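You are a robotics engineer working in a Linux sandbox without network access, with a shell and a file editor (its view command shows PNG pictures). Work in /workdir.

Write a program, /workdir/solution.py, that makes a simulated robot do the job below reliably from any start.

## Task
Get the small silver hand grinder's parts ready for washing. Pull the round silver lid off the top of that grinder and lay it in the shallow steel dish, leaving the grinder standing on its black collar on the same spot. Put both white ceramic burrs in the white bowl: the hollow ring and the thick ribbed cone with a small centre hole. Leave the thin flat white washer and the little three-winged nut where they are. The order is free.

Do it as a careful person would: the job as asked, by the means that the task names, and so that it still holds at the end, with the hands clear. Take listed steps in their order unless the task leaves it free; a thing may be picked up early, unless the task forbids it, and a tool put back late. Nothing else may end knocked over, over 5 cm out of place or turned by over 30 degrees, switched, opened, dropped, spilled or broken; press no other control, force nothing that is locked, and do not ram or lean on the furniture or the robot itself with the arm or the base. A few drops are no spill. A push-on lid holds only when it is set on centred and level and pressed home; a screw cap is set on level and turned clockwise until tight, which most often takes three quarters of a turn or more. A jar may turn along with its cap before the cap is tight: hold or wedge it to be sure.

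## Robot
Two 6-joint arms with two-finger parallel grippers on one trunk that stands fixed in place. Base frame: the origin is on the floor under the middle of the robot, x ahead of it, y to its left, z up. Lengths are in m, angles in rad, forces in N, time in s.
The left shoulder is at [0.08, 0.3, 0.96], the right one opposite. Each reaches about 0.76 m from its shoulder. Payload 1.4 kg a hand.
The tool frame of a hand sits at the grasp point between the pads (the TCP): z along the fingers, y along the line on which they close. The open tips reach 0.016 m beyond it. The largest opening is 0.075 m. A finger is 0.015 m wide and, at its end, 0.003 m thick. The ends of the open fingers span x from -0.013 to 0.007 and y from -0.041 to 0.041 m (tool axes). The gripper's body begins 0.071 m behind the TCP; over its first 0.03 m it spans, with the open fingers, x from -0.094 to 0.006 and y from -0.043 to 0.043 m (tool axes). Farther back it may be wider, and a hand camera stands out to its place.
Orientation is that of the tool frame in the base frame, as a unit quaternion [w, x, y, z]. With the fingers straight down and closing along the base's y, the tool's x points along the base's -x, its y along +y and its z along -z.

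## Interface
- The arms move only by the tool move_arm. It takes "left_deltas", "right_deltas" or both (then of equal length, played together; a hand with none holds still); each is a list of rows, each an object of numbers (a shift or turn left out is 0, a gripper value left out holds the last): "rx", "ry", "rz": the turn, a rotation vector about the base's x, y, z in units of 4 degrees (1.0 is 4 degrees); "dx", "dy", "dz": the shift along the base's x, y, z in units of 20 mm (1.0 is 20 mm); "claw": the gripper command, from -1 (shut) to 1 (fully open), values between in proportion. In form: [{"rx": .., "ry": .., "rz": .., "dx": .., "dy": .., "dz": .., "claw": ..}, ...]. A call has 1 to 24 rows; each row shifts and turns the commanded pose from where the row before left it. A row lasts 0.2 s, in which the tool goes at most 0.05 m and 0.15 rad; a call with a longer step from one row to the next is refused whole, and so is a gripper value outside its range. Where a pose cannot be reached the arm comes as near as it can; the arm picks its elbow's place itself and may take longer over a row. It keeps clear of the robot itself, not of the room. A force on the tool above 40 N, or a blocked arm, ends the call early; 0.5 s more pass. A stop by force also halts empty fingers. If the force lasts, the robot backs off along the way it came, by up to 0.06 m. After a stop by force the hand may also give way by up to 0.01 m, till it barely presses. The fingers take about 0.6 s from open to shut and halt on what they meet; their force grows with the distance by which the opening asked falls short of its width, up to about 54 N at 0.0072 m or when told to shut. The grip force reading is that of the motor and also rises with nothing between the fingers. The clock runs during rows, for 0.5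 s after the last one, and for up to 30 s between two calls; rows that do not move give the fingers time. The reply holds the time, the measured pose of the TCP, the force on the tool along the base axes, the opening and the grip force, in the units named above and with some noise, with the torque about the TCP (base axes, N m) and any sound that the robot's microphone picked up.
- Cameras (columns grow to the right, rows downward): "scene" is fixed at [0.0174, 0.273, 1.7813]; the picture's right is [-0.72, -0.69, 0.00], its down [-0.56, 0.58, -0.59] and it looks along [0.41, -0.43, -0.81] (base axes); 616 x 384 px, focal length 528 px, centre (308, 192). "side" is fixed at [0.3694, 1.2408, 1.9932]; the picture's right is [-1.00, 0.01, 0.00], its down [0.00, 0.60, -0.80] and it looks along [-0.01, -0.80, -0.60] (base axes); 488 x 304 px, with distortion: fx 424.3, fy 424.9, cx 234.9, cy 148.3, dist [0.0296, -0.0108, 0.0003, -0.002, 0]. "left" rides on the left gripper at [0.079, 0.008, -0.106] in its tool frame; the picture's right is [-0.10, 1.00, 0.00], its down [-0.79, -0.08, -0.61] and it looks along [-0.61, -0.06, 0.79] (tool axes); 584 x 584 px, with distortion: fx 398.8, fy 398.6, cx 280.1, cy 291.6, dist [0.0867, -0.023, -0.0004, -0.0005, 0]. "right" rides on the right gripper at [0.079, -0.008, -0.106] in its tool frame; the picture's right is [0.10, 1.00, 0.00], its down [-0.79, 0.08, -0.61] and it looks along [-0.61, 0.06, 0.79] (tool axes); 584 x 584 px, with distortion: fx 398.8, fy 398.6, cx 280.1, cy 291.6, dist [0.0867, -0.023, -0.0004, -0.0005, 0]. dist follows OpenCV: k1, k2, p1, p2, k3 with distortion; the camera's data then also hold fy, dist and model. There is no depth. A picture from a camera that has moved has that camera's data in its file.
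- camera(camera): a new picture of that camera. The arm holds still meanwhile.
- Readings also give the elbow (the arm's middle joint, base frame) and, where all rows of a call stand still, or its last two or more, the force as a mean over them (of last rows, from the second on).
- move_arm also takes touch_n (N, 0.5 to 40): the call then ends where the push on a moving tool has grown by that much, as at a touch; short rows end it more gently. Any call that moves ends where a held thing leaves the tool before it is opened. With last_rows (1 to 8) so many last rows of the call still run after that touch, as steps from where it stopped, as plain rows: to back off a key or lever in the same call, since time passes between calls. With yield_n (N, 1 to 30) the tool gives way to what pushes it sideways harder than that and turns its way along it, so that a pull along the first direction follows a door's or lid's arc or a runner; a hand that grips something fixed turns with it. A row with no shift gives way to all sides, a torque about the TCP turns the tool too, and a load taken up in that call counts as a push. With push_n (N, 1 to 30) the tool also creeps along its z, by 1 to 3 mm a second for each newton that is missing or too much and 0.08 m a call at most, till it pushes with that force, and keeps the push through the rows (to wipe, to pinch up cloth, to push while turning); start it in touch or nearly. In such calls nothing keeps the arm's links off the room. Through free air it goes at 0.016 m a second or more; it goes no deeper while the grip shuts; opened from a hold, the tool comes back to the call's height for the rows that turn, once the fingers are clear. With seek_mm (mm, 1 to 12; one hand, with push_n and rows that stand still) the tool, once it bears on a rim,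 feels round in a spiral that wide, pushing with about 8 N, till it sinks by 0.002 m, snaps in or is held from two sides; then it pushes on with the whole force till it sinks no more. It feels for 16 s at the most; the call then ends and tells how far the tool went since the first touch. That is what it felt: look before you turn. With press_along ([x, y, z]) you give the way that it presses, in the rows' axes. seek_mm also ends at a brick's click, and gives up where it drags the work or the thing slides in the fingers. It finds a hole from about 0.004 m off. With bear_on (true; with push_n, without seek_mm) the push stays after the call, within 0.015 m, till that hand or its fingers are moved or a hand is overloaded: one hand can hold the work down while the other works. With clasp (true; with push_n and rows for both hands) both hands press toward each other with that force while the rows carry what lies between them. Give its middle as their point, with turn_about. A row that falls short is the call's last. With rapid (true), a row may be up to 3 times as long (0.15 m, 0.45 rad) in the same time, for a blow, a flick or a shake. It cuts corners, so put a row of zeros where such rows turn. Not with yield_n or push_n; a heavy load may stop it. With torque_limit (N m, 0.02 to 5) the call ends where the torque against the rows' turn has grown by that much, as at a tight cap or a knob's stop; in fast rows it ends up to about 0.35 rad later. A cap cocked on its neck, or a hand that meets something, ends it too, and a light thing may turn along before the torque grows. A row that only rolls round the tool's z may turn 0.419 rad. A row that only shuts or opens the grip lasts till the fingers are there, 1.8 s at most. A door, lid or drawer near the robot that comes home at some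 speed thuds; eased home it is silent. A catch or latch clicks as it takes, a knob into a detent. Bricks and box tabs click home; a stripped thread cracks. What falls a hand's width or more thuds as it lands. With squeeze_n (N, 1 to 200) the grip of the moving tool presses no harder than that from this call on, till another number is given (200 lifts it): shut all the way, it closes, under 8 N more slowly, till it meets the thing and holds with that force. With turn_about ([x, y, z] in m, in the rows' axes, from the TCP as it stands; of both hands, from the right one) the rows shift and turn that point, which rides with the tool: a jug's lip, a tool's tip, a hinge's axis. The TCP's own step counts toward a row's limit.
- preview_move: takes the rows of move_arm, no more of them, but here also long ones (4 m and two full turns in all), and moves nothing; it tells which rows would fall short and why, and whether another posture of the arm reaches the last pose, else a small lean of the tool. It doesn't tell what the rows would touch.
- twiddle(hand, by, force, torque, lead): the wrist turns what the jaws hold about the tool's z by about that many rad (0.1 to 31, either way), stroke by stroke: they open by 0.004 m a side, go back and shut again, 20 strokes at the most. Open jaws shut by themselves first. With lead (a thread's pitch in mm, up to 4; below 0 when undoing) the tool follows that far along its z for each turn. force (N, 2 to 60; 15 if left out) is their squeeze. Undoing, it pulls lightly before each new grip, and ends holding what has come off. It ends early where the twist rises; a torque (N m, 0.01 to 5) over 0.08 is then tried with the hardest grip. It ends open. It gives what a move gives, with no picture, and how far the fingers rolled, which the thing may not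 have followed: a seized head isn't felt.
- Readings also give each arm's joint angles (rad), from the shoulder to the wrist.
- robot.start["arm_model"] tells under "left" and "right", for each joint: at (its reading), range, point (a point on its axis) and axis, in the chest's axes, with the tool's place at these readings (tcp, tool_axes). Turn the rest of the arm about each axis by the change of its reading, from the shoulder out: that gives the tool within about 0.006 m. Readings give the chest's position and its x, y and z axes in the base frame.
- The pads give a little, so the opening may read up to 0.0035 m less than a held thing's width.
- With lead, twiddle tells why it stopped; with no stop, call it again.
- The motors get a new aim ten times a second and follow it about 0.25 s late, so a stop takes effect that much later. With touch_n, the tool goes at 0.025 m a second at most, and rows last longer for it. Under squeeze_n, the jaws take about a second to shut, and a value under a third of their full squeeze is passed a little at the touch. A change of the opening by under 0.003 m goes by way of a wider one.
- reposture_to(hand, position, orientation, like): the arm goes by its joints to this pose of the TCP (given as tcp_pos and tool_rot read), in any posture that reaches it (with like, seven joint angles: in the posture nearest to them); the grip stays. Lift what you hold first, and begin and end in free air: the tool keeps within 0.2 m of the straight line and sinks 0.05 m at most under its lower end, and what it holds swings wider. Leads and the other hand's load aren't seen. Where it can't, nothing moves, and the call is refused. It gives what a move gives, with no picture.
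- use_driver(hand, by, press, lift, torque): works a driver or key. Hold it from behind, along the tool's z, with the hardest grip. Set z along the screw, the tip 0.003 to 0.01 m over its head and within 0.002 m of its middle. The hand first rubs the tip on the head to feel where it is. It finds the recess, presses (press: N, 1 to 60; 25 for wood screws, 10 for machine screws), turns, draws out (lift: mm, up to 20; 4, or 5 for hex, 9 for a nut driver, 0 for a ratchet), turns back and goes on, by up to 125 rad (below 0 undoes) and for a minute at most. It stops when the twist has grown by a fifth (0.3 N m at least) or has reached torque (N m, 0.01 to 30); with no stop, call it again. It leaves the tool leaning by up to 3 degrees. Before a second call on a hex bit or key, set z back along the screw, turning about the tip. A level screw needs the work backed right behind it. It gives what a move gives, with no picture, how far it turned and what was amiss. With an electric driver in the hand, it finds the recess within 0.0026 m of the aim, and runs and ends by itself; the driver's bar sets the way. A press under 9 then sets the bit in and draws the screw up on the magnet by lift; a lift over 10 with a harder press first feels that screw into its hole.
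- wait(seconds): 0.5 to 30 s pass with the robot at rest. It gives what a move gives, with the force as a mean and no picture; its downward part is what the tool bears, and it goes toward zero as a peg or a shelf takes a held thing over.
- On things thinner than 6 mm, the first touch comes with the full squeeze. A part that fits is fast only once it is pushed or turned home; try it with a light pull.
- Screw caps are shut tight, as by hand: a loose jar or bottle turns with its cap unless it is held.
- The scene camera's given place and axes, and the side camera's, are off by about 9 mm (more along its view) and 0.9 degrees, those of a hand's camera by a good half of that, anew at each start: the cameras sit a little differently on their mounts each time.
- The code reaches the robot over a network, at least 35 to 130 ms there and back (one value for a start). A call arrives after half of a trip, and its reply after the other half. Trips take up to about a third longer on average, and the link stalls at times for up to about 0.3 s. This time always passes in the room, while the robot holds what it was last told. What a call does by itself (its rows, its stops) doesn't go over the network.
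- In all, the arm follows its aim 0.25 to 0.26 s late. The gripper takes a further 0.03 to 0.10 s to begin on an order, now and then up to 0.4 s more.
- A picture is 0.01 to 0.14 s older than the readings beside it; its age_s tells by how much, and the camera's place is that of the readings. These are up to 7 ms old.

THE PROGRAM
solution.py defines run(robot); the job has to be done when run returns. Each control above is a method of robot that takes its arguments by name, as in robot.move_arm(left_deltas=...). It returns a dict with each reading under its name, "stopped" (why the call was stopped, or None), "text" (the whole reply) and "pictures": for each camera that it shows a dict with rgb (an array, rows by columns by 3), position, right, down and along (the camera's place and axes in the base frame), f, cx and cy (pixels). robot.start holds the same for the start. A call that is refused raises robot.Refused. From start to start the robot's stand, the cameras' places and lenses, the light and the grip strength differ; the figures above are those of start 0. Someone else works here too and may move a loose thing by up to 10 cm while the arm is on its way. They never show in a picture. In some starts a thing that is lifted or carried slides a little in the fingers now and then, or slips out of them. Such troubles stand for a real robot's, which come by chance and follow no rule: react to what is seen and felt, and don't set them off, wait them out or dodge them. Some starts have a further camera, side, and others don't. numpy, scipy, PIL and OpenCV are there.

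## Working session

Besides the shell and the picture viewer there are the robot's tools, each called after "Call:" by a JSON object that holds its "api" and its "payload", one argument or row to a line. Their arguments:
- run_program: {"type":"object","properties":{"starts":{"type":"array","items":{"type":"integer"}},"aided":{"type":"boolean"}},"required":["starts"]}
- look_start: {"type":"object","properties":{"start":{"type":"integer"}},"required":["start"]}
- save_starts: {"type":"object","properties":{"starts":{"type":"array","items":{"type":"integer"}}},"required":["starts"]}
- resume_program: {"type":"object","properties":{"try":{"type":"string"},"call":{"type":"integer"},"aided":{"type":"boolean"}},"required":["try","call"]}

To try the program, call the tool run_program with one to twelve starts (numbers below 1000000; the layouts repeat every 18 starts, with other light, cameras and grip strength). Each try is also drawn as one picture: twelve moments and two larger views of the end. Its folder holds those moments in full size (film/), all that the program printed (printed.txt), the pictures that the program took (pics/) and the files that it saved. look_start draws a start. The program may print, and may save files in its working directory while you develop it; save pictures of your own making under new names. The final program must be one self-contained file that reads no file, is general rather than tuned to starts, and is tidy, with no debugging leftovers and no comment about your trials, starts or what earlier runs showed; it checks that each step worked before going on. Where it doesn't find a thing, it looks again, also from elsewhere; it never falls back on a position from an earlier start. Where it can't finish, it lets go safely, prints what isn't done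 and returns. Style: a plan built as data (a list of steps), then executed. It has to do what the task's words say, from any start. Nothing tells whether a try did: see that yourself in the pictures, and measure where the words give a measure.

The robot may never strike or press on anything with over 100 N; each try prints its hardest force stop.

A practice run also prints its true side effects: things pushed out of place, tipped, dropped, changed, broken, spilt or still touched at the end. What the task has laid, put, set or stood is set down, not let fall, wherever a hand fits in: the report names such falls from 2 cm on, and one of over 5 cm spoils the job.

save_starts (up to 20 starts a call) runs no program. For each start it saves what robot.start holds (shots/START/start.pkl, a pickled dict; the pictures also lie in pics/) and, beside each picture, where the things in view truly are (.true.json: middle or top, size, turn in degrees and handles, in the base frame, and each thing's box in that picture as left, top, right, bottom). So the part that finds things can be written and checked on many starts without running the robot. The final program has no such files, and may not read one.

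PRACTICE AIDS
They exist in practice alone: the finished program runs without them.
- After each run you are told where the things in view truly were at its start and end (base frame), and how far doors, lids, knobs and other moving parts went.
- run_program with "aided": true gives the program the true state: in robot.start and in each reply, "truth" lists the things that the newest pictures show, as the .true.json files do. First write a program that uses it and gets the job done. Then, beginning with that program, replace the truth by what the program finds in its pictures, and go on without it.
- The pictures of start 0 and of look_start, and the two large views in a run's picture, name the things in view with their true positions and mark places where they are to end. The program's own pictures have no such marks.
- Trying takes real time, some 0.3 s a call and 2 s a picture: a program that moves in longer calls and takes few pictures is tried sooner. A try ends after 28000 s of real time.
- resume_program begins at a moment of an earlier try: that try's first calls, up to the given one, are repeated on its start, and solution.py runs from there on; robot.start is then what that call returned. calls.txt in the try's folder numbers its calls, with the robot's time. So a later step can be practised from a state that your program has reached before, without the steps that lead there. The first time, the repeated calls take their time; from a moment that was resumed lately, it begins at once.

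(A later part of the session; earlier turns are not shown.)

```bash
cd /workdir; sed -n 1,520p solution.py
```

```text
"""Gets the parts of a small hand grinder ready for washing: both burrs into the bowl, the lid into the dish.

The things are found by fitting their round outlines to the pictures of the hand cameras. The same fits tell how far each
hand is from where its motors read it. The steps are listed in PLAN, at the end of the file."""
from collections import namedtuple
from itertools import combinations, product

import cv2
import numpy as np
from scipy.ndimage import map_coordinates
from scipy.sparse import coo_matrix
from scipy.sparse.csgraph import dijkstra
from scipy.spatial import ConvexHull, QhullError, cKDTree
from scipy.spatial.transform import Rotation

MM = 1e-3
DEG = np.pi / 180
UP = np.array([0.0, 0.0, 1.0])
TABLE = 0.90            # nominal height; every picture measures the hand's own height above it
TABLE_MIDDLE, TABLE_REACH = np.array([0.56, 0.0]), np.array([0.28, 0.45])    # the part of the table that is searched
RANGE = 0.78            # beyond this distance from the robot nothing is searched for
STRAY = 0.12            # how far a thing may have been moved unseen


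def unit(vectors):
    return vectors / (np.linalg.norm(vectors, axis=-1, keepdims=True) + 1e-12)


def cross(a, b):
    return np.stack([a[..., i] * b[..., j] - a[..., j] * b[..., i] for i, j in ((1, 2), (2, 0), (0, 1))], -1)


def turn(vectors):
    return Rotation.from_rotvec(np.array(vectors, float)).as_matrix()


def angle(matrices):
    return Rotation.from_matrix(matrices).as_rotvec()


def grid(*ranges):
    return [axis.ravel() for axis in np.meshgrid(*ranges)]


def robust_fit(residuals, x, mean, sigma, rounds):
    """Gauss-Newton with Cauchy weights and a Gaussian prior; residuals() takes a batch of parameter rows.
    Gives the fit and the information that the data hold about it."""
    for _ in range(rounds):
        batch = residuals(x + 1e-6 * np.eye(len(x) + 1, len(x), -1))
        r, slopes = batch[0], (batch[1:] - batch[0]) / 1e-6
        weighted = slopes / (1 + r * r)
        info = weighted @ slopes.T
        x = x - np.linalg.solve(info + np.diag(sigma ** -2.0), weighted @ r + (x - mean) / sigma ** 2)
    return x, info


class Shape:
    """A round thing. All is given as (radius, height) in mm: its side profile, the circles that show from above,
    those that show on its side, a spot that is pale and a spot that is clearly darker than that one.
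    One that lies on its side has a tilt, and its middle is so high. One that is easily mistaken has a least score."""

    def __init__(self, profile, tops, bands, pale, dark=None, rough=0.0, wall=0, flanks=None, white=False, tilt=0, middle=None, least=0):
        self.profile, self.wall, self.white, self.tilt, self.least = np.array(profile) * MM, wall * MM, white, tilt * DEG, least
        section, line = np.ones((200, 200), np.uint8), np.rint([(0, 0), *profile]).astype(np.int32)
        if wall:
            for inset in range(wall + 1):
                cv2.polylines(section, [np.minimum(line + [-inset, inset], line.max(0))], False, 0)
        else:
            cv2.fillPoly(section, [np.r_[line, line[-1:] * [0, 1]]], 0)
        self.field = cv2.distanceTransform(section, cv2.DIST_L2, 5) * MM
        self.radius, self.height = self.profile.max(0)
        self.middle = middle * MM if tilt else self.height / 2
        self.spots = np.array([pale, dark] if dark else [pale]) * MM
        r, z = self.profile.T

        def slope(height):
            return (np.interp(height + MM, z, r) - np.interp(height - MM, z, r)) / (2 * MM)

        parts = []
        for radius, height in np.reshape(tops, (-1, 2)) * MM:
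            on_wall = radius > np.interp(height, z, r) - 1.5 * MM
            ways = np.linspace(0, 2 * np.pi, 28 if radius > 0.008 else 8, endpoint=False)
            parts.append([(radius, height, 0, way, 0, 1, on_wall, 0) for way in ways])
        for radius, height in np.reshape(bands, (-1, 2)) * MM:
            parts.append([(radius, height, slope(height), way, 0, 0, 1, rough * MM) for way in np.linspace(-1.15, 1.15, 10)])
        heights = np.linspace(0.25, 0.85, int(np.clip(5 * self.height / self.radius, 4, 14))) * self.height
        for side, flank in product((-1, 1), [np.linspace(*span, 8) * MM for span in flanks] if flanks is not None else [heights]):
            parts.append([(np.interp(h, z, r), h, slope(h), 0, side, 0, 1, rough * MM) for h in flank])
        self.samples = np.vstack(parts).astype(np.float32).T
        self.part = np.repeat(np.eye(len(parts), dtype=np.float32), [len(part) for part in parts], 0)

    def distance(self, points):
        """From the thing, for points counted from its foot."""
        rows, columns = (np.clip(v / MM + 0.5, 0, 199).astype(np.intp) for v in (points[..., 2], np.hypot(points[..., 0], points[..., 1])))
        return self.field[rows, columns]

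    @staticmethod
    def frame(foot, axis):
        """The camera's height over the foot, its distance from the axis, and the level ways to and across it."""
        rise = -(foot * axis).sum(-1, keepdims=True)
        level = -foot - rise * axis
        away = np.linalg.norm(level, axis=-1, keepdims=True) + 1e-6
        return rise, away, level / away, cross(axis, level / away)

    def outline(self, foot, axis):
        """Edge points, their tangents and whether they show, for things at foot (camera axes)."""
        r, z, slope, way, side, on_top, on_wall, _ = self.samples
        rise, away, ahead, across = self.frame(foot, axis)
        ahead, across, axis = ahead[..., None, :], across[..., None, :], axis[..., None, :]
        limit = (r + slope * (rise - z)) / away
        cos = np.where(side != 0, np.clip(limit, -1, 1), np.cos(way))
        sin = np.where(side != 0, side * np.sqrt(1 - cos * cos), np.sin(way))
        radial = cos[..., None] * ahead + sin[..., None] * across
        points = foot[..., None, :] + r[:, None] * radial + z[:, None] * axis
        tangents = np.where(side[:, None] != 0, axis + slope[:, None] * radial,
                            cos[..., None] * across - sin[..., None] * ahead)
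        from_above = (on_top > 0) & (rise - z > np.where(on_wall > 0, 0, 0.2) * away)
        shows = np.where(side != 0, np.abs(limit) < 0.95, from_above | ((on_wall > 0) & (cos > limit + 0.05)))
        return points, tangents, shows

    def solid(self, foot, axis):
        """Points all over the thing's side."""
        ahead, across = self.frame(foot, axis)[2:]
        ways = np.linspace(0, 2 * np.pi, 24, endpoint=False)[:, None]
        return np.vstack([foot + r * (np.cos(ways) * ahead + np.sin(ways) * across) + z * axis for r, z in self.profile])

    def merit(self, hits, shows, in_sight):
        """Geometric mean over the outline's parts, so that every part has to be there."""
        count = shows @ self.part
        hidden = 0.25 * (shows & ~in_sight)
        found = (hits * (shows & in_sight) + 0.35 * hidden) @ self.part / (((shows & in_sight) + hidden) @ self.part + 1e-6)
        weight = np.sqrt(count)
        return np.exp((weight * np.log(found + 0.2)).sum(-1) / (weight.sum(-1) + 1e-6)) - 0.2

    def rough_merit(self, view, feet, axis, slack):
        points, tangents, shows = self.outline(feet.astype(np.float32), axis.astype(np.float32))
        edge, free = view.rough_edges(points, tangents, slack)
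        return self.merit(edge, shows, free)


SHAPES = {
    'bowl': Shape([(22, 0), (30, 7), (36, 14.6), (39.5, 21.6), (43.3, 35.7), (46, 49.7), (48.1, 58.3)],
                  [(48.1, 58.1)], [], (0, 57), wall=3, white=True),
    'grinder': Shape([(17, 0), (23.3, 20), (23.3, 106.3)], [(23.2, 106), (5.4, 105.8)],
                     [(23.3, 23), (23.3, 98.7)], (14, 106.3), (21, 15), 0.3),
    'dish': Shape([(37, 0), (50, 22.4)], [(50, 22.3)], [(38.5, 3)], (0, 20), rough=0.7, wall=1, flanks=[]),
    'cup': Shape([(23.3, 0), (23.3, 52)], [(22.6, 52)], [(23.2, 0.4)], (0, 52), rough=0.2, flanks=[], least=0.62),
    'ring': Shape([(19, 0), (19, 14.5)], [(19, 14.4), (14.6, 14.6)], [(18.9, -0.3)], (16.8, 14.5), (0, 14.5), white=True),
    'cone': Shape([(8, 0), (10.5, 7.5), (14, 14.5), (14, 16)], [(14.1, 15.5), (3, 14.9)], [], (8, 15.5), (10, 7), 1.0, white=True),
    'washer': Shape([(11.5, 0), (11.5, 3)], [(11.5, 2.7), (3.1, 2.8)], [(11.3, 0)], (8, 3), white=True),
    'lid': Shape([(20, 0), (20, 5.6), (23.5, 5.7), (23.5, 13.4)], [(23.2, 13), (5.4, 12.8)], [(23.5, 5.7)], (14, 13.4)),
}
FLIPPED_CONE = [(14, 0), (14, 1), (10.5, 8), (7.5, 16)], [(3, 16)], [(14, 0)], (11, 7)
POSTURES = {    # how else a thing may look after a fall
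    'cone': [Shape(*FLIPPED_CONE, rough=1, white=True), Shape(*FLIPPED_CONE, rough=1, white=True, tilt=110, middle=10.5),
             Shape([(7.5, 0), (10.5, 7.5), (14, 15), (14, 16)], [(14.1, 15.5)], [(7, 0)], (5, 12), rough=1, white=True, tilt=70, middle=10.5)],
    'lid': [Shape([(23.5, 0), (23.5, 7.7), (20, 7.8), (20, 13.4)], [(23.3, 7.7), (20, 13.4)], [(23.5, 0)], (22, 7.7), flanks=[])],
}
# What tells a thing in a vessel: the radii (mm) of an evenly pale circle and of darker ones, and for what share of the way round.
Mark = namedtuple('Mark', 'pale dark share contrast')
MARKS = {'ring': Mark(16.8, (12.5, 21), 0.3, 0.08), 'cone': Mark(5.7, (0, 1), 1, 0.3), 'lid': Mark(10, (0, 2), 1, 0.4)}
HELD_GRINDER = Shape([(20, 0), (21.7, 6), (21.7, 22.4), (23.3, 22.5), (23.3, 98.3)], [],
                     [(21.7, 7), (23.3, 23), (23.3, 85.6), (23.3, 87.9), (23.3, 98.3)], (23, 35), (21, 15), flanks=[(10, 20), (26, 42)])
NECK = Shape([(23.3, 0), (23.3, 106.3)], [], [(23.3, 85.6), (23.3, 87.9), (23.3, 98.5), (23.4, 106)], (23.3, 102),
             flanks=[(62, 84), (88, 105)])
LID_EDGE = Shape([(23.5, 0), (23.5, 106.3)], [], [(23.5, 106.3)], (0, 0), flanks=[])
OPEN_GRINDER = Shape([(17, 0), (23.3, 20), (23.3, 98.5)], [(22.5, 98.5)], [(23.3, 23), (23.3, 86.8)], (23, 70), (12, 98.5), 0.5)


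class View:
    """One picture: its lens, its edges and the part that the fingers hide."""

    def __init__(self, picture):
        self.rgb = picture['rgb']
        self.focal = np.array([picture['f'], picture.get('fy', picture['f'])], np.float32)
        self.centre = np.array([picture['cx'], picture['cy']], np.float32) - 0.5
        self.dist = [float(k) for k in picture.get('dist', (0, 0, 0, 0, 0))]
        self.place = np.array(picture['position'], float)
        self.axes = Rotation.from_matrix(np.c_[picture['right'], picture['down'], picture['along']]).as_matrix()
        image = cv2.GaussianBlur(self.rgb.astype(np.float32), (0, 0), 0.8)
        self.light = image.mean(2)
        warmth = image[..., 0] - image[..., 2]
        self.hue = warmth / (self.light + 10)
        self.wood = self.hue > 0.3
        self.dim = 0.5 * np.median(self.light[self.wood]) if self.wood.any() else 0
        self.pale = ((warmth < 0.5 * self.light + 5) & (self.light > 30)).astype(np.uint8)
        level = (cv2.GaussianBlur(self.light, (0, 0), 5) + 25)[..., None]
        gx, gy = (cv2.Sobel(np.dstack([self.light, warmth]), -1, *d, scale=1 / 8) / level for d in ((1, 0), (0, 1)))
        self.tensor = np.stack([(gx * gx).sum(2), (gx * gy).sum(2), (gy * gy).sum(2)])
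        self.free = np.pad(np.ones(np.subtract(self.light.shape, 6), np.uint8), 3)
        self.spreads = {}

    def pixels(self, points):
        k1, k2, p1, p2 = self.dist[:4]
        depth = np.maximum(points[..., 2], 0.005)
        x, y = points[..., 0] / depth, points[..., 1] / depth
        r2 = np.minimum(x * x + y * y, 2)
        gain = 1 + k1 * r2 + k2 * r2 * r2 + 2 * (p1 * y + p2 * x)
        return np.stack([x * gain + p2 * r2, y * gain + p1 * r2], -1) * self.focal + self.centre

    def index(self, uv):
        rows, columns = self.free.shape
        return (np.clip(uv[..., 1] + 0.5, 0, rows - 1).astype(np.intp),
                np.clip(uv[..., 0] + 0.5, 0, columns - 1).astype(np.intp))

    def hide(self, points, margin=3):
        hull = cv2.convexHull(np.clip(self.pixels(points), -9999, 9999).astype(np.int32))
        cv2.fillConvexPoly(self.free, hull, 0)
        cv2.polylines(self.free, [hull], True, 0, 2 * margin)

    @staticmethod
    def contrast(tensor, nx, ny):
        """How much stronger the picture changes along a normal than across it."""
        along = tensor[0] * nx * nx + 2 * tensor[1] * nx * ny + tensor[2] * ny * ny
        return np.sqrt(np.maximum(along, 0)) - np.sqrt(np.maximum(tensor[0] + tensor[2] - along, 0))

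    def rough_edges(self, points, tangents, slack):
        """Edge strength, 0 to 1, within slack pixels of each model edge, and whether that place is in sight."""
        if 0 not in self.spreads:
            self.spreads[0] = [(np.clip(self.contrast(self.tensor, float(np.cos(a)), float(np.sin(a))) / 0.04, 0, 1)
                                * 255).astype(np.uint8) for a in np.arange(8) * np.pi / 8]
        if -slack not in self.spreads:
            disc = cv2.getStructuringElement(cv2.MORPH_ELLIPSE, (2 * slack + 1,) * 2)
            self.spreads[-slack] = np.stack([cv2.blur(cv2.dilate(m, disc), (slack | 1,) * 2) for m in self.spreads[0]])
        normals = cross(points, tangents)
        way = np.rint(np.arctan2(normals[..., 1], normals[..., 0]) * (8 / np.pi)).astype(np.intp) % 8
        at = self.index(self.pixels(points))
        return self.spreads[-slack][(way, *at)] / np.float32(255), self.free[at] > 0

    def snap(self, points, tangents, reach):
        """The nearest clear edge along each model edge's normal: its pixel, the normal and its clearness."""
        uv, normals = self.pixels(points), unit(cross(points, tangents)[:, :2])
        steps = np.arange(-np.max(reach), np.max(reach) + 0.01, 0.5)
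        line = uv[:, None] + steps[:, None] * normals[:, None]
        tensor = [map_coordinates(t, (line[..., 1], line[..., 0]), order=1) for t in self.tensor]
        edge = self.contrast(tensor, normals[:, :1], normals[:, 1:])
        peak = (edge[:, 1:-1] >= edge[:, :-2]) & (edge[:, 1:-1] > edge[:, 2:])
        merit = peak * np.minimum(edge[:, 1:-1], 0.12) * np.exp(-(steps[1:-1] / np.reshape(reach, (-1, 1))) ** 2)
        best, each = merit.argmax(1) + 1, np.arange(len(uv))
        before, top, after = (edge[each, best + k] for k in (-1, 0, 1))
        found = merit.max(1) > 0.004
        offset = found * (steps[best] + 0.25 * (before - after) / np.minimum(before - 2 * top + after, -1e-9))
        return uv + offset[:, None] * normals, normals, found * np.clip(top / 0.03, 0, 1)


def shows_mark(view, middle, axis, mark):
    """Whether a mark is to be seen near the middle of a plane."""
    centres, ways = np.mgrid[-28:29, -28:29].reshape(2, -1).T, np.linspace(0, 2 * np.pi, 48, endpoint=False)
    circles = np.multiply.outer([mark.pale, *mark.dark], np.c_[np.cos(ways), np.sin(ways)])
    spots = (centres[np.hypot(*centres.T) < 28, None] + circles[:, None]) * MM
    at = view.index(view.pixels(middle + spots @ np.linalg.svd(axis[None])[2][1:]))
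    pale, *dark = np.where(view.free[at], np.log(view.light[at] + 10), np.nan)
    contrast = np.nan_to_num(pale - np.max(dark, 0) - 2 * np.abs(pale - np.roll(pale, 3, 1)))
    return np.quantile(contrast, 1 - mark.share, axis=1).max() > mark.contrast


class Sighting:
    """A shape fitted to a view: where its foot is and how its axis points, in the camera's axes."""

    def __init__(self, view, shape, foot, up):
        self.view, self.shape, self.up = view, shape, up
        self.tilts = np.linalg.svd(up[None])[2][1:]
        x = np.r_[foot + up * shape.height / 2, 0, 0]
        mean, sigma = x.copy(), np.repeat([0.03, (12 if shape.tilt else 4) * DEG], [3, 2])
        scale = view.focal[0] / np.linalg.norm(x[:3])
        self.size, rough = scale * shape.radius, scale * shape.samples[-1]

        def misses(x):
            return ((view.pixels(shape.outline(*self.pose(x))[0]) - uv) * normals).sum(-1)

        for reach in 2 + self.size * np.array([0.16, 0.08, 0.03, 0.01]):
            points, tangents, self.shows = shape.outline(*self.pose(x))
            self.at = view.index(view.pixels(points))
            uv, normals, clear = view.snap(points, tangents, reach + rough)
            weight = self.in_sight() * clear / (0.3 * reach + rough)
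            x, info = robust_fit(lambda x: misses(x) * weight, x, mean, sigma, 2)
        self.x, (self.foot, self.axis) = x, self.pose(x)
        distance = np.linalg.norm(x[:3])
        sight = np.r_[x[:3], 0, 0] * ((0.06 if shape.tilt else 0.008) + 0.4 / self.size)
        self.cov = (3 * np.linalg.inv(info + np.diag((4 * sigma) ** -2.0)) + np.outer(sight, sight)
                    + np.diag(np.array([0.003 * distance] * 3 + [DEG] * 2) ** 2))
        self.hits = clear * np.exp(-(misses(x) / (0.8 + 0.012 * self.size + 1.5 * rough)) ** 2)
        spots = self.foot + shape.spots @ [shape.frame(self.foot, self.axis)[2], self.axis]
        self.spots = view.index(view.pixels(spots))

    def match(self, model):
        """Refines the fit by laying the shading across each edge on that of a like sighting.
        What one fit gets wrong, the other then gets wrong alike."""
        def shading(fit, half):
            points, tangents, _ = fit.shape.outline(fit.foot, fit.axis)
            uv, normals = fit.view.pixels(points), unit(cross(points, tangents)[:, :2])
            line = uv[:, None] + np.arange(-half, half + 0.01, 0.25)[:, None] * normals[:, None]
            return uv, normals, np.diff(map_coordinates(np.log(fit.view.light + 10), (line[..., 1], line[..., 0]), order=2))

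        wanted = shading(model, 6)[2]
        for reach in (8, 2):
            uv, normals, seen = shading(self, 6 + reach)
            likeness = (unit(np.lib.stride_tricks.sliding_window_view(seen, wanted.shape[1], 1)) * unit(wanted)[:, None]).sum(-1)
            uv += (likeness.argmax(1)[:, None] * 0.25 - reach) * normals
            weight = np.clip(5 * likeness.max(1) - 3.5, 0, 1) * np.clip(np.abs(wanted).max(1) / 0.02, 0, 1) / (0.2 * reach)
            self.x = robust_fit(lambda x: ((self.view.pixels(self.shape.outline(*self.pose(x))[0]) - uv) * normals).sum(-1) * weight,
                                self.x, self.x, np.repeat([0.005, 4 * DEG], [3, 2]), 4)[0]
            self.foot, self.axis = self.pose(self.x)
        return self

    def pose(self, x):
        axis = unit(self.up + x[..., 3:] @ self.tilts)
        return x[..., :3] - axis * self.shape.height / 2, axis

    def miss(self, foot, axis):
        tilts = self.x[3:] if self.shape.tilt else self.tilts @ axis / (self.up @ axis)
        return np.r_[foot + axis * self.shape.middle, tilts] - self.x

    def in_sight(self):
        return self.shows & (self.view.free[self.at] > 0)

    def standout(self):
        """The share of the outline that has something paler inside than outside."""
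        view, middle = self.view, self.view.pixels(self.x[:3])
        rim = view.pixels(self.shape.solid(self.foot, self.axis)) - middle
        rim = rim[ConvexHull(rim).vertices]
        inner, outer = (view.index(middle + share * rim) for share in (0.8, 1.2))
        return ((view.hue[outer] - view.hue[inner] > 0.12) + 0.6 * (view.free[outer] == 0)).clip(0, 1).mean()

    def score(self):
        """0 to 1: how well the edges and the shading that are still in sight bear the fit out."""
        view, in_sight = self.view, self.in_sight()
        free, light = view.free[self.spots], view.light[self.spots]
        unshaded = len(light) > 1 and free.all() and light[1] > 0.8 * light[0]
        dull = self.shape.white and free[0] and light[0] < view.dim
        share = min(in_sight.sum() / (0.55 * self.shows.sum() + 1), 1) * (self.standout() if self.shape.tilt else 1)
        return share * self.shape.merit(self.hits, self.shows, in_sight) * (0.6 if unshaded or dull else 1)


def search(view, shape, up, allowed, count):
    """The best fits of a shape among the places (feet, camera axes) that allowed() accepts."""
    size, level = max(shape.radius, shape.height / 3.5), np.linalg.svd(up[None])[2][1]
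    axes = turn(np.outer(np.arange(12 if shape.tilt else 1) * 30 * DEG, up)) @ turn(level * shape.tilt) @ up
    maybe = np.pad(view.pale | (1 - view.free), 60, constant_values=1)
    found = [np.zeros((0, 7))]
    for distance in np.geomspace(0.08, 1.0, 34):
        stride = max(int(view.focal[0] * size / distance / 5 + 0.5), 2)
        slack = int(2 ** np.clip(np.rint(np.log2(0.6 * stride)), 0, 4))
        spots = np.argwhere(cv2.dilate(maybe, np.ones((stride,) * 2))[::stride, ::stride])[:, ::-1] * stride - 60
        spots = distance * unit(np.c_[(spots - view.centre) / view.focal, np.ones(len(spots))])
        for axis in axes:
            feet = spots - shape.spots[0, 0] * shape.frame(spots, axis)[2] - shape.spots[0, 1] * axis
            feet = feet[(feet @ axis < 0) & allowed(feet + axis * shape.height / 2 - up * shape.middle)]
            for part in np.array_split(feet, len(feet) // 1000 + 1) if len(feet) else ():
                found.append(np.c_[shape.rough_merit(view, part, axis, slack), part, np.tile(axis, (len(part), 1))])
    found = np.vstack(found)
    scores, feet, axes = found[:, 0], found[:, 1:4], found[:, 4:]
    ways, distances = unit(feet), np.linalg.norm(feet, axis=1)
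    fits = []
    while len(fits) < count * (3 if shape.tilt else 1) and scores.max(initial=0) > 0.36:
        best = scores.argmax()
        fits.append(Sighting(view, shape, feet[best], axes[best]))
        scores[(np.linalg.norm(ways - ways[best], axis=1) * distances < 0.3 * size)
               & (np.abs(np.log(distances / distances[best])) < 0.12) & (axes @ axes[best] > 0.99)] = 0
    return sorted(fits, key=lambda fit: -fit.score())


def comb(view, shape, foot, axis, span):
    """The best fit of a shape with fine edges that lies no more than a span from a guess."""
    steps = np.arange(-span, span + MM, 1.5 * MM)
    feet = foot + np.stack(grid(1.5 * steps[::2], steps, steps), 1) @ [*shape.frame(foot, axis)[2:], axis]
    scores = np.concatenate([shape.rough_merit(view, part, axis, 2) for part in np.array_split(feet, len(feet) // 1000 + 1)])
    fits = []
    for _ in range(8):
        best = feet[scores.argmax()]
        fits.append(Sighting(view, shape, best, axis))
        scores[np.linalg.norm(feet - best, axis=1) < 3.5 * MM] = 0
    return max(fits, key=Sighting.score)


class Backdrop:
    """The table and the room in a view, by which the camera's true move since then can be told."""

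    def __init__(self, view, foot, up):
        self.view = view
        usable = cv2.erode(view.free, np.ones((21, 21)))
        rows, columns = 3 * np.argwhere(usable[::3, ::3]).T
        rays = np.c_[(np.c_[columns, rows] - view.centre) / view.focal, np.ones(len(rows))]
        nearness = rays @ up / (foot @ up)
        self.points = (rays / np.maximum(nearness, 0.5)[:, None])[view.wood[rows, columns] | (nearness < 0)]

    def locate(self, view, guess):
        """The camera's shift and turn, in the axes that it had."""
        def read(image, uv):
            return map_coordinates(image, (uv[..., 1], uv[..., 0]), order=1)

        def misses(x):
            return (read(now, view.pixels((points - x[..., None, :3]) @ turn(x[..., 3:]))) - wanted) / 0.015

        x, uv = guess, self.view.pixels(self.points)
        for blur in (7, 4, 2, 1.2):
            then, now = (cv2.GaussianBlur(image, (0, 0), blur) - cv2.GaussianBlur(image, (0, 0), 3 * blur)
                         for image in (np.log(self.view.light + 10), np.log(view.light + 10)))
            grain = read(np.hypot(*np.gradient(then)), uv)
            points, wanted = self.points[grain > np.median(grain)], read(then, uv[grain > np.median(grain)])
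            x = robust_fit(misses, x, guess, np.repeat([0.0005, 0.1 * DEG], 3), 5)[0]
        return x if np.all(np.abs(x - guess) < np.repeat([0.008, 2 * DEG], 3)) else guess


# One finger in the tool frame, with y counted outward from its pad: the corners of its hull and the edges that show.
FINGER = np.array([(7, 0, 16), (-7, 0, 12), (-45, 0, -32), (-60, 0, -64), (7, 0, -64),
                   (7, 3, 16), (7, 8, -14), (7, 22, -47), (7, 26, -64)]) * MM
FINGER_EDGES = (((5.2, 0.6, 15.4), (-7, -0.1, 10.8), 4), ((-7, -0.1, 10.8), (-41.4, 1.9, -27.2), 14),
                ((6.9, 2.5, 16), (7.2, 7.6, -14), 8), ((7.2, 7.6, -14), (7.3, 21.3, -46.7), 10))
WIDEST = 0.075
GRIPPER = np.array([(x, y, z) for x in (-94, 7) for y in (-45, 45) for z in (-66, -90)]) * MM


def both_fingers(points, opening):
    return [(points + [0, opening / 2, 0]) * [1, side, 1] for side in (1, -1)]


class Eye:
    """A hand's camera and how it sits on that hand."""

    def __init__(self, name, picture, place, axes):
        self.name, view = name, View(picture)
        self.told = self.mount = axes.T @ (view.place - place), axes.T @ view.axes

    def reading(self, view):
        axes = view.axes @ self.told[1].T
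        return view.place - axes @ self.told[0], axes

    def pose(self, view, error):
        """Where the camera truly is, given the error (a shift and a turn) of the hand's reading."""
        place, axes = self.reading(view)
        axes = turn(error[3:]) @ axes
        return place + error[:3] + axes @ self.mount[0], axes @ self.mount[1]

    def from_tool(self, points):
        return (points - self.mount[0]) @ self.mount[1]

    def calibrate(self, views, openings):
        """Finds the true mount from the outline of the fingers, provided that most of that outline fits."""
        ends = [(np.array(a) * MM, np.array(b) * MM, np.linspace(0.15, 0.85, n)) for a, b, n in FINGER_EDGES]
        samples = [np.vstack([a + np.outer(u + lead, b - a) for a, b, u in ends]) for lead in (0, 0.1)]
        models = [[np.vstack(both_fingers(s, opening)) for s in samples] for opening in openings]

        def seen(points, x):
            return (points - self.told[0] - x[..., None, :3]) @ self.told[1] @ Rotation.from_rotvec(x[..., 3:]).as_matrix()

        def edges(x):
            return [(seen(a, x), seen(b, x) - seen(a, x)) for a, b in models]

        def misses(x):
            return np.concatenate([((view.pixels(seen(points, x)) - uv) * normals).sum(-1) for view, (points, _), (uv, normals, _)
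                                   in zip(views, models, snapped)], -1)

        steps = np.arange(-15, 16, 1.5) * MM
        guesses = np.stack(grid(steps, steps, steps, 0, 0, 0), 1)
        x = guesses[sum(view.rough_edges(*edge, 2)[0].mean(1) for view, edge in zip(views, edges(guesses))).argmax()]
        for reach in (8, 6, 4, 3, 2, 2):
            snapped = [view.snap(*edge, reach) for view, edge in zip(views, edges(x))]
            clear = np.concatenate([snap[2] for snap in snapped])
            x = robust_fit(lambda x: misses(x) * clear / (0.2 * reach), x, 0, np.repeat([0.005, 0.008], 3), 2)[0]
        if np.mean((clear > 0.3) & (np.abs(misses(x)) < 1)) > 0.5:
            self.mount = self.told[0] + x[:3], self.told[1] @ turn(x[3:])


class World:
    """A Kalman filter over the errors of the cameras' readings and the places of the things (of their feet)."""

    def __init__(self, eyes):
        sizes = [(eye.name, 6) for eye in eyes] + [(name, 3) for name in SHAPES]
        ends = np.cumsum([size for _, size in sizes])
        self.slots = {name: np.arange(end - size, end) for (name, size), end in zip(sizes, ends)}
        self.x, self.cov = np.zeros(ends[-1]), np.zeros((ends[-1],) * 2)
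        self.shapes, self.known, self.fallen = dict(SHAPES), set(), set()
        for eye in eyes:
            self.loosen(eye.name, np.diag(np.repeat([0.008, 3 * DEG], 3)))
        for name in SHAPES:
            self.forget(name)

    def __getitem__(self, name):
        return self.x[self.slots[name]]

    def loosen(self, name, ways):
        self.cov[np.ix_(*[self.slots[name]] * 2)] += ways.T @ ways

    def put(self, name, place, sigma):
        slot = self.slots[name]
        self.x[slot], self.cov[slot], self.cov[:, slot] = place, 0, 0
        self.loosen(name, np.diag(sigma))

    def forget(self, name):
        self.known.discard(name)
        self.fallen.discard(name)
        self.put(name, (*TABLE_MIDDLE, TABLE), (0.3, 0.3, MM))

    def wood(self, eye, view):
        """Spots that a picture shows to be on the table. Its front is wood too, so they are taken under its top."""
        x, y = np.meshgrid(*[np.arange(mid - far - 0.1, mid + far, 0.005) for mid, far in zip(TABLE_MIDDLE, TABLE_REACH)])
        place, axes = eye.pose(view, self[eye.name])
        at = view.index(view.pixels((np.stack([x, y, 0 * x + TABLE - 0.045], -1) - place) @ axes))
        patches = cv2.morphologyEx(view.wood[at] * view.free[at], cv2.MORPH_OPEN, np.ones((5, 5)))
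        parts, stats = cv2.connectedComponentsWithStats(patches)[1:3]
        return np.stack([x, y], -1)[(parts > 0) & (stats[parts, cv2.CC_STAT_AREA] > 300)]

    def gate(self, eye, view, name, stray):
        """A test of whether feet (camera axes) are places that the thing may have, if it strayed that far."""
        slot = np.r_[self.slots[eye.name], self.slots[name]]
        place, axes = eye.pose(view, self[eye.name])
        pivot, cov = eye.reading(view)[0], self.cov[np.ix_(slot, slot)]

        def allowed(feet):
            feet = place + feet @ axes.T
            keep = ((np.abs(feet[:, 2] - self[name][2]) < 0.09) & (np.hypot(*feet.T[:2]) < RANGE)
                    & (np.abs(feet[:, :2] - TABLE_MIDDLE) < TABLE_REACH).all(1))
            slopes = np.zeros((keep.sum(), 3, 9))
            slopes[..., :3], slopes[..., 6:] = np.eye(3), -np.eye(3)
            slopes[..., 3:6] = cross((feet[keep] - pivot)[:, None], np.eye(3)).transpose(0, 2, 1) * -1
            sigma = np.sqrt(((slopes @ cov) * slopes).sum(-1))
            slack = 2.5 * sigma + 0.045 * np.linalg.norm(feet[keep] - place, axis=1, keepdims=True) + [stray, stray, 0]
            keep[keep] = (np.abs(feet[keep] - self[name]) < slack).all(1)
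            return keep
```

```bash
cd /workdir; sed -n 520,960p solution.py
```

```text
            return keep
        return allowed

    def merge(self, eye, name, sighting, stray, doubt=1):
        """The state with a sighting taken in, and how surprising that is (chi squared)."""
        slot = np.r_[self.slots[eye.name], self.slots[name]]
        cov = self.cov.copy()
        cov[slot[6:8], slot[6:8]] += (stray / 2) ** 2

        def miss(z):
            place, axes = eye.pose(sighting.view, z[:6])
            return sighting.miss((z[6:] - place) @ axes, axes[2])

        x = self.x
        for _ in range(3):
            slopes = np.zeros((5, len(x)))
            slopes[:, slot] = np.array([miss(x[slot] + step) - miss(x[slot]) for step in 1e-6 * np.eye(9)]).T / 1e-6
            gap = slopes @ (x - self.x) - miss(x[slot])
            weight = np.linalg.inv(slopes @ cov @ slopes.T + doubt * sighting.cov)
            gain = cov @ slopes.T @ weight
            x = self.x + gain @ gap
        cov = cov - gain @ slopes @ cov
        return x, (cov + cov.T) / 2, gap @ weight @ gap

    def candidates(self, eye, view, name, wanted):
        """Fits that may be a thing, each with how far it would have strayed. A known thing is looked for where it was;
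        one that is wanted, or that should be in plain sight from above, also farther off."""
        def within(stray, count):
            shapes = [shape] + (POSTURES.get(name, []) if name in self.fallen else [])
            return [fit for each in shapes for fit in search(view, each, up, self.gate(eye, view, name, stray), count)]

        if name in self.fallen and not wanted:
            return []
        place, axes = eye.pose(view, self[eye.name])
        shape, up, fits, in_sight = self.shapes[name], axes[2], [], 0
        if name in self.known:
            foot = (self[name] - place) @ axes
            in_sight = view.free[view.index(view.pixels(shape.solid(foot, up)))].mean()
            fits = ([Sighting(view, shape, foot, up)] if in_sight > 0.2 else []) + within(0, 3)
            rise, away = shape.frame(foot, up)[:2]
            if not wanted and rise - shape.height < 0.25 * away:
                return [(fit, 0) for fit in fits]
        options = list(product(fits, (0, STRAY)))
        if max([fit.score() for fit in fits], default=0) < (0.65 if wanted else 0.45 if in_sight > 0.5 else 0):
            options += [(fit, STRAY) for fit in within(STRAY, 5) if fit.score() > shape.least]
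        return options

    def study(self, views, wanted=(), skip=()):
        """Takes in the views of some eyes, the clearest sighting first. Gives a sighting for each thing that was seen."""
        options = [(eye, name, fit, stray) for eye, view in views.items() for name in self.shapes if name not in skip
                   for fit, stray in self.candidates(eye, view, name, name in wanted)]
        seen = {}
        while options:
            states, _, surprises = zip(*[self.merge(*option) for option in options])
            merits = [fit.score() - 0.012 * surprise - (0.12 + 0.5 * max(0.7 - fit.score(), 0) if stray else 0)
                      - 10 * max(np.hypot(*state[self.slots[name][:2]]) - RANGE, 0)
                      for (_, name, fit, stray), state, surprise in zip(options, states, surprises)]
            best = int(np.argmax(merits))
            if merits[best] < 0.3:
                break
            eye, name, fit, stray = options[best]
            doubt = max((0.7 / fit.score()) ** 2, 1) * max(surprises[best] / 3, 1)
            self.x, self.cov, _ = self.merge(eye, name, fit, STRAY if name == 'washer' else stray, doubt)
            self.known.add(name)
            seen[name] = fit
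            fit.view.hide(fit.shape.solid(fit.foot, fit.axis))
            options = [(*option[:3], 0) if option[1] == name else option for option in options if option[:2] != (eye, name)]
        return seen


# Poses are 4 x 4 matrices, and most functions take a stack of them as well.
def pose_of(place, axes):
    pose = np.zeros(np.broadcast_shapes(np.shape(place)[:-1], np.shape(axes)[:-2]) + (4, 4))
    pose[..., :3, :3], pose[..., :3, 3], pose[..., 3, 3] = axes, place, 1
    return pose


def placed(points, pose):
    return points @ np.swapaxes(pose[..., :3, :3], -1, -2) + pose[..., None, :3, 3]


def shifted(pose, shift):
    return pose_of(pose[..., :3, 3] + shift, pose[..., :3, :3])


def backed(pose, distance):
    return shifted(pose, -distance * pose[..., :3, 2])


def leaning(yaw, pitch):
    """Tool axes with the pads closing level and the fingers leaning forward from straight down by pitch."""
    return turn(np.multiply.outer(yaw, UP)) @ turn(np.multiply.outer(pitch, [0, -1, 0])) @ np.diag([-1.0, 1, -1])


def difference(first, second):
    """The shift and the turn that lead from one pose to another."""
    return np.concatenate([second[..., :3, 3] - first[..., :3, 3],
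                           angle(second[..., :3, :3] @ np.swapaxes(first[..., :3, :3], -1, -2))], -1)


def moved(pose, change):
    return pose_of(pose[..., :3, 3] + change[..., :3], turn(change[..., 3:]) @ pose[..., :3, :3])


def track(poses, stride):
    """Poses along the straight lines through the given ones, no more than a stride apart."""
    stack = [poses[0][None]]
    for first, second in zip(poses, poses[1:]):
        change = difference(first, second)
        count = int(max(np.linalg.norm(change[:3]), 0.25 * np.linalg.norm(change[3:])) / stride) + 1
        stack.append(moved(first, np.outer(np.arange(1, count + 1) / count, change)))
    return np.concatenate(stack)


class Trouble(Exception):
    """A step did not work."""


class NoWay(Trouble):
    """No move was found for it."""


class Linkage:
    """The kinematics of one arm."""

    def __init__(self, model, chest, chest_axes):
        self.used = [low < high for low, high in model['range']]
        self.rest, self.range = np.array(model['at'])[self.used], np.array(model['range'])[self.used]
        self.points = chest + np.array(model['point'])[self.used] @ chest_axes
        self.ways = unit(np.array(model['axis'])[self.used] @ chest_axes)
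        self.tool = pose_of(chest + np.array(model['tcp']) @ chest_axes, turn(angle((np.array(model['tool_axes']) @ chest_axes).T)))

    def limits(self, elbow, margin):
        low, high = (self.range + [margin, -margin]).T
        return np.r_[low[:2], elbow, low[3:]], high

    def forward(self, joints):
        """The tool's poses, and how they change with each joint."""
        frame, points, ways = np.eye(4), [], []
        for point, way, change in zip(self.points, self.ways, (joints - self.rest).T):
            axes = turn(np.multiply.outer(change, way))
            frame = frame @ pose_of(point - axes @ point, axes)
            points.append(frame[..., :3, :3] @ point + frame[..., :3, 3])
            ways.append(frame[..., :3, :3] @ way)
        frame, ways = frame @ self.tool, np.array(ways)
        return frame, np.moveaxis(np.concatenate([cross(ways, frame[..., :3, 3] - points), ways], -1), 0, -1)

    def inverse(self, poses, joints):
        """Joint angles for a stack of poses, and by how much they miss."""
        weight, joints = np.repeat([1, 0.2], 3), np.tile(joints, (len(poses), 1))
        for _ in range(12):
            here, slopes = self.forward(joints)
            miss, slopes = difference(here, poses) * weight, np.swapaxes(slopes, 1, 2) * weight
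            step = np.linalg.solve(slopes @ np.swapaxes(slopes, 1, 2) + 5e-5 * np.eye(6), slopes @ miss[..., None])[..., 0]
            step /= np.maximum(np.abs(step).max(1, keepdims=True) / 0.5, 1)
            joints = np.clip(joints + step, *self.limits(0.3, -0.2))
        return joints, np.linalg.norm(miss, axis=1)


class Arm:
    """One arm. Its poses are true ones: the readings corrected by what the cameras have shown."""

    FRICTION = np.array([3, 10, 10, 6, 3, 3]) * 1e-3    # how far a moving joint trails its aim
    SLANT = np.array([0, 0.6, 1.2, 0.9, np.pi / 2, 0])  # a working posture, to start the search for others from

    def __init__(self, robot, name, hear):
        self.robot, self.name, self.hear, start = robot, name, hear, robot.start
        self.links = Linkage(start['arm_model'][name], np.array(start['chest position']), np.array(start['chest axes']))
        self.note(start)
        self.aim, self.error, self.trend = self.read, np.zeros(6), np.zeros(6)
        self.eye = Eye(name, start['pictures'][name], self.read[:3, 3], self.read[:3, :3])

    def note(self, reply):
        w, x, y, z = reply[self.name + '_tool_rot']
        self.read = pose_of(reply[self.name + '_tcp_pos'], Rotation.from_quat([x, y, z, w]).as_matrix())
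        self.joints = np.array(reply[self.name + '_joint angles'])[self.links.used]
        self.opening = reply[self.name + '_gripper_width']

    @property
    def pose(self):
        return moved(self.read, self.error)

    @property
    def lead(self):
        """How far the aim lies beyond the hand, which is how hard the soft joints pull."""
        return difference(self.read, self.aim)

    @property
    def drag(self):
        """The part of the lead that the joints' friction takes up."""
        return self.links.forward(self.joints)[1] @ (self.trend * self.FRICTION)

    def outward(self, places):
        return unit((places - self.links.points[0]) * [1, 1, 0])

    def slack(self, poses):
        """Roughly how far the hand could still go from each pose before a joint ends or the elbow is too straight."""
        joints, miss = self.links.inverse(moved(poses, -self.error), self.SLANT)
        low, high = self.links.limits(0.45, 0)
        return 0.07 * np.minimum(joints - low, high - joints).min(1) - miss

    def photo(self):
        picture = self.robot.camera(camera=self.name)['pictures'][self.name]
        self.read = pose_of(*self.eye.reading(View(picture)))
        return picture

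    def wait(self, seconds):
        self.hear(self.robot.wait(seconds=seconds))

    def send(self, rows, change, **options):
        """Plays rows that change the aim by so much. A stop puts the aim at the hand, and the end of its reach holds it back."""
        lead, reply = self.lead, self.robot.move_arm(**{self.name + '_deltas': rows}, **options)
        self.note(reply)
        self.aim = moved(self.read, lead) if 'out of reach' in reply['text'] else moved(self.aim, change)
        if reply['stopped']:
            self.aim, self.trend = self.read, np.zeros(6)
        self.hear(reply)
        if reply['stopped']:
            raise Trouble(f'the {self.name} arm was stopped ({reply["stopped"]})')

    def move(self, *poses, stride=0.03):
        """Goes through poses in straight lines. Each joint is aimed past its goal by what holds it back."""
        way = track([self.read] + [moved(pose, -self.error) for pose in poses], stride)
        joints = self.links.inverse(way, self.joints)[0]
        slopes, trends = self.links.forward(joints)[1], [self.trend]
        for change in np.diff(joints, axis=0):
            trends.append(np.clip(trends[-1] + change / (0.3 * self.FRICTION), -1, 1))
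        leads = (slopes @ (np.array(trends) * self.FRICTION)[..., None])[..., 0]
        aims = track([self.aim, *moved(way, self.lead + leads - leads[0])[1:]], 0.035)
        self.trend = trends[-1]
        self.steer(aims)

    def nudge(self, change):
        """Shifts the aim alone, whether the hand follows or not."""
        self.trend = np.clip(self.trend + np.linalg.solve(self.links.forward(self.joints)[1], change) / self.FRICTION, -1, 1)
        self.steer(track([self.aim, moved(self.aim, change)], 0.004))

    def steer(self, aims):
        aims = np.concatenate([aims, aims[-1:]])
        steps = difference(aims[:-1], aims[1:]) / np.repeat([0.02, 4 * DEG], 3)
        rows = [dict(zip(('dx', 'dy', 'dz', 'rx', 'ry', 'rz'), step)) for step in steps.tolist()]
        for first in range(0, len(rows), 24):
            self.send(rows[first:first + 24], difference(aims[first], aims[:first + 25][-1]))

    def claw(self, opening, **options):
        self.send([{'claw': float(np.clip(2 * opening / WIDEST - 1, -1, 1))}], np.zeros(6), **options)


def cloud(*parts):
    """Points all over convex parts, each given by its corners in mm."""
    points = np.vstack([np.linspace(a, b, int(np.linalg.norm(np.subtract(a, b)) / 2) + 2)
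                        for part in parts for a, b in combinations(part, 2)])
    corners = np.vstack(parts)
    return np.vstack([corners, points[np.unique(np.rint(points / 6), axis=0, return_index=True)[1]]]) * MM


# Cuts through a finger: x of its back edge, z there and at its straight edge, and its thickness.
CUTS = ((-7, 12, 16, 3), (-29, -14, -14, 8), (-45, -32, -32, 16), (-88, -54, -54, 23))
FINGER_CLOUD = cloud(*[[(x, y, z) for back, z_back, z_edge, thick in pair for x, z in ((back, z_back), (7, z_edge)) for y in (0, thick)]
                       for pair in zip(CUTS, CUTS[1:])])
TIP = np.array([7, 0, 16]) * MM
FROM_WRIST = np.array([44, 0, 240]) * MM    # the way from the wrist's hinge to the tool
WRIST_PLAY = 0.7 * DEG, 2.5 * DEG           # how far it nods unread between two looks: mostly, and at times


def palm_cloud(lens):
    housing = np.array(list(product((-11, 11), (-11, 11), (-24, 0)))) @ turn([0, -37.5 * DEG, 0]).T
    return cloud(list(product((-94, 6), (-43, 43), (-66, -88))), list(product((-72, -16), (-26, 26), (-88, -200))),
                 [(0, 0, -118), lens / MM + [0, 0, -12]], housing + lens / MM)


# How a thing is taken: the point of the pads on its axis, the height of the tips over its foot, its width and the squeeze.
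Grip = namedtuple('Grip', 'pad tips width squeeze')
GRIPS = {'ring': Grip(np.array([1, 0, 7]) * MM, 3 * MM, 38 * MM, 20),
         'cone': Grip(np.array([1, 0, 7]) * MM, 3 * MM, 28 * MM, 20),
         'lid': Grip(np.array([1, 0, 7]) * MM, 3 * MM, 47 * MM, 25),
         'grinder': Grip(np.array([1, 0, 11]) * MM, 45 * MM, 46.5 * MM, 200)}
LID_FOOT = 93 * MM          # on the grinder
PULL_GRIP = Grip(np.array([7, 0, 12]) * MM, LID_FOOT + 6.5 * MM, 47 * MM, 200)    # lower, the tips pinch the body too
HOLD_PITCH = 65 * DEG       # steeper, the holding fingers stand in the way of the pulling ones
SKIM = 10 * MM              # how high the grinder is carried
GAP = 14 * MM               # how much wider than a thing the fingers are opened for it
BERTH = 0.04                # the room kept on long moves, over which the readings' error changes
HOVER, CLEAR, NEAR = 0.07, 0.045, 0.025   # counted back along the fingers: the first look, the straight stretch, the last look


# The grinder before it is touched: its pose and its sighting, the backdrop, and the holding hand's camera, error and lead.
Home = namedtuple('Home', 'pose sighting backdrop camera error lead')


def gripping(grip, foot, yaw, pitch):
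    axes = leaning(*np.broadcast_arrays(yaw, pitch))
    return pose_of(foot - (axes @ grip.pad) * [1, 1, 0] + UP * (grip.tips - (axes @ TIP)[..., 2:]), axes)


def loosened(opening):
    """The opening at which a load is let go. It is too wide to catch a ring that lies under the load."""
    return max(opening, GRIPS['ring'].width) + 8 * MM


def heading(way):
    return np.arctan2(way[..., 1], way[..., 0])


def misfit(pose, goal, play):
    """By how many times its play a pose misses a goal. play: what may be missed along the hand, across it and upward."""
    return np.abs(difference(pose, goal)[:3] @ turn(UP * heading(goal[:3, 2])) / play).max()


def narrowed(room, measure):
    """Rooms cut down to a further measure, which is taken only where there is some room left."""
    room, good = room.copy(), np.flatnonzero(room > 0)
    for some in np.array_split(good, len(good) // 300 + 1) if len(good) else ():
        room[some] = np.minimum(room[some], measure(some))
    return room


def cheapest(poses, costs, judge, enough):
    """The pose with the most room less cost, and that merit. judge() gives the room at some poses."""
    best, merit = None, -np.inf
    for some in np.array_split(np.argsort(costs), len(costs) // 120 + 1):
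        if enough - costs[some[0]] <= merit:
            break
        room = np.minimum(judge(poses[some]), enough)
        merits = np.where(room > 2 * MM, room - costs[some], -np.inf)
        if merits.max() > merit:
            best, merit = poses[some[merits.argmax()]], merits.max()
    return best, merit


def toll(room):
    return np.where(room > 3 * MM, (0.015 / np.clip(room, 3 * MM, 0.03)) ** 2, np.inf)


class Job:
    """What the robot knows and does. The left hand holds the grinder, the right one pulls its lid."""

    def __init__(self, robot):
        self.left, self.right = self.arms = [Arm(robot, name, self.hear) for name in ('left', 'right')]
        self.world = World([arm.eye for arm in self.arms])
        self.palms = {arm: palm_cloud(arm.eye.told[0]) for arm in self.arms}
        self.looked = {arm: arm.read for arm in self.arms}
        self.wood = []          # spots seen to be on the table
        self.loads = {}         # for a hand, the name of what it holds and the pose of that in the tool frame
        self.inside = {}        # for a thing, the vessel that it lies in
        self.lost = set()       # things that got away and have not been seen since
        self.unsure = set()     # things that are not where the pictures could confirm them
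        self.lid_on = True
        self.higher = 0.0       # how much higher the lid is taken since it has held fast
        self.home = None        # how all was before the grinder was touched
        self.away = False       # whether it has been carried off from there
        self.way = None         # its poses from there to where the lid is pulled
        self.pull = None        # the yaw and the pitch of the hand that pulls

    def hear(self, reply):
        for arm in self.arms:
            arm.note(reply)
        for arm, (name, _) in list(self.loads.items()):
            if arm.opening < 0.008:
                self.lose(name, self.held_pose(arm)[:3, 3])
                del self.loads[arm]
                raise Trouble(f'the {name} has slipped from the {arm.name} hand')

    def lose(self, name, place):
        self.world.put(name, np.r_[place[:2], TABLE], (0.03, 0.03, MM))
        self.world.known.discard(name)
        self.lost.add(name)

    def holder(self, name):
        return next((arm for arm, load in self.loads.items() if load[0] == name), None)

    def free_arms(self, spot):
        return sorted(set(self.arms) - set(self.loads), key=lambda arm: np.linalg.norm(spot - arm.links.points[0]))

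    # Seeing

    def masked(self, arm, picture):
        view = View(picture)
        for part in both_fingers(FINGER, arm.opening) + [GRIPPER]:
            view.hide(arm.eye.from_tool(part))
        if arm in self.loads:
            if self.loads[arm][0] != 'grinder':
                self.watch_load(arm, view)
            view.hide(arm.eye.from_tool(self.load_cloud(arm)))
        return view

    def take_in(self, pictures, wanted):
        """Updates the world from a picture of each of some hands."""
        world, views, plays, seen = self.world, {}, {}, {}
        for arm, picture in pictures.items():
            views[arm.eye] = self.masked(arm, picture)
            read = pose_of(*arm.eye.reading(views[arm.eye]))
            way, swing = np.linalg.norm(difference(self.looked[arm], read).reshape(2, 3), axis=1)
            self.looked[arm], across = read, read[:3, 1]
            world.loosen(arm.name, np.diag(np.repeat([MM + 0.02 * way + 0.005 * swing, 0.3 * DEG + 0.04 * way + 0.035 * swing], 3)))
            plays[arm.name] = np.r_[cross(across, read[:3, :3] @ FROM_WRIST), across][None]
        away = [name for name, _ in self.loads.values() if name not in wanted] + list(self.inside)
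        for play in WRIST_PLAY:
            for name, way in plays.items():
                world.loosen(name, way * play)
            seen.update(world.study(views, wanted, away + list(seen)))
            if world.known.intersection(wanted) <= set(seen):
                break
        for arm in self.arms:
            arm.error = world[arm.name]
        return seen

    def look(self, arm, *wanted):
        return self.take_in({arm: arm.photo()}, wanted)

    def watch_load(self, arm, view):
        """Measures how far a small thing has slid down in the fingers."""
        name, pose = self.loads[arm]
        shape, (axis, foot) = self.world.shapes[name], (np.linalg.inv(pose_of(*arm.eye.mount)) @ pose)[:3, 2:].T
        fits = [Sighting(view, shape, foot - slide * MM * axis, axis) for slide in (0, 4, 8)]
        fit = max(fits, key=lambda fit: fit.score() - 15 * np.linalg.norm(fit.foot - foot))
        if fit.score() > 0.5:
            rise = np.linalg.lstsq(np.c_[fit.x[:3], -axis], foot + axis * shape.height / 2, rcond=None)[0][1]
            self.loads[arm] = name, shifted(pose, pose[:3, 2] * rise)

    def seek(self, name):
        """Looks for a thing from one place after another, first where it was and then all over the table."""
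        spots = [self.world[name]] * 3 if name in self.world.known | self.lost else []
        spots += [np.r_[TABLE_MIDDLE + [x, y], TABLE] for x, y in ((0, 0.1), (0, -0.1), (-0.1, 0.25), (-0.1, -0.25))]
        for count, spot in enumerate(spots):
            if count == len(spots) - 4:
                self.world.forget(name)
            arm = (self.free_arms(spot) or [self.right])[-(count == 1)]
            yaw = heading(arm.outward(spot)) + (-1) ** (count // 2) * 20 * DEG
            try:
                self.travel(arm, self.within_reach(arm, pose_of(spot + turn(UP * yaw) @ [-0.07, 0, 0.15], leaning(yaw, 20 * DEG))))
            except NoWay:
                continue
            if arm not in self.loads:
                arm.claw(WIDEST)
            found = name in self.look(arm, name)
            self.travel(arm, self.rest(arm))
            if found:
                self.lost.discard(name)
                return True
        if name in self.lost:
```

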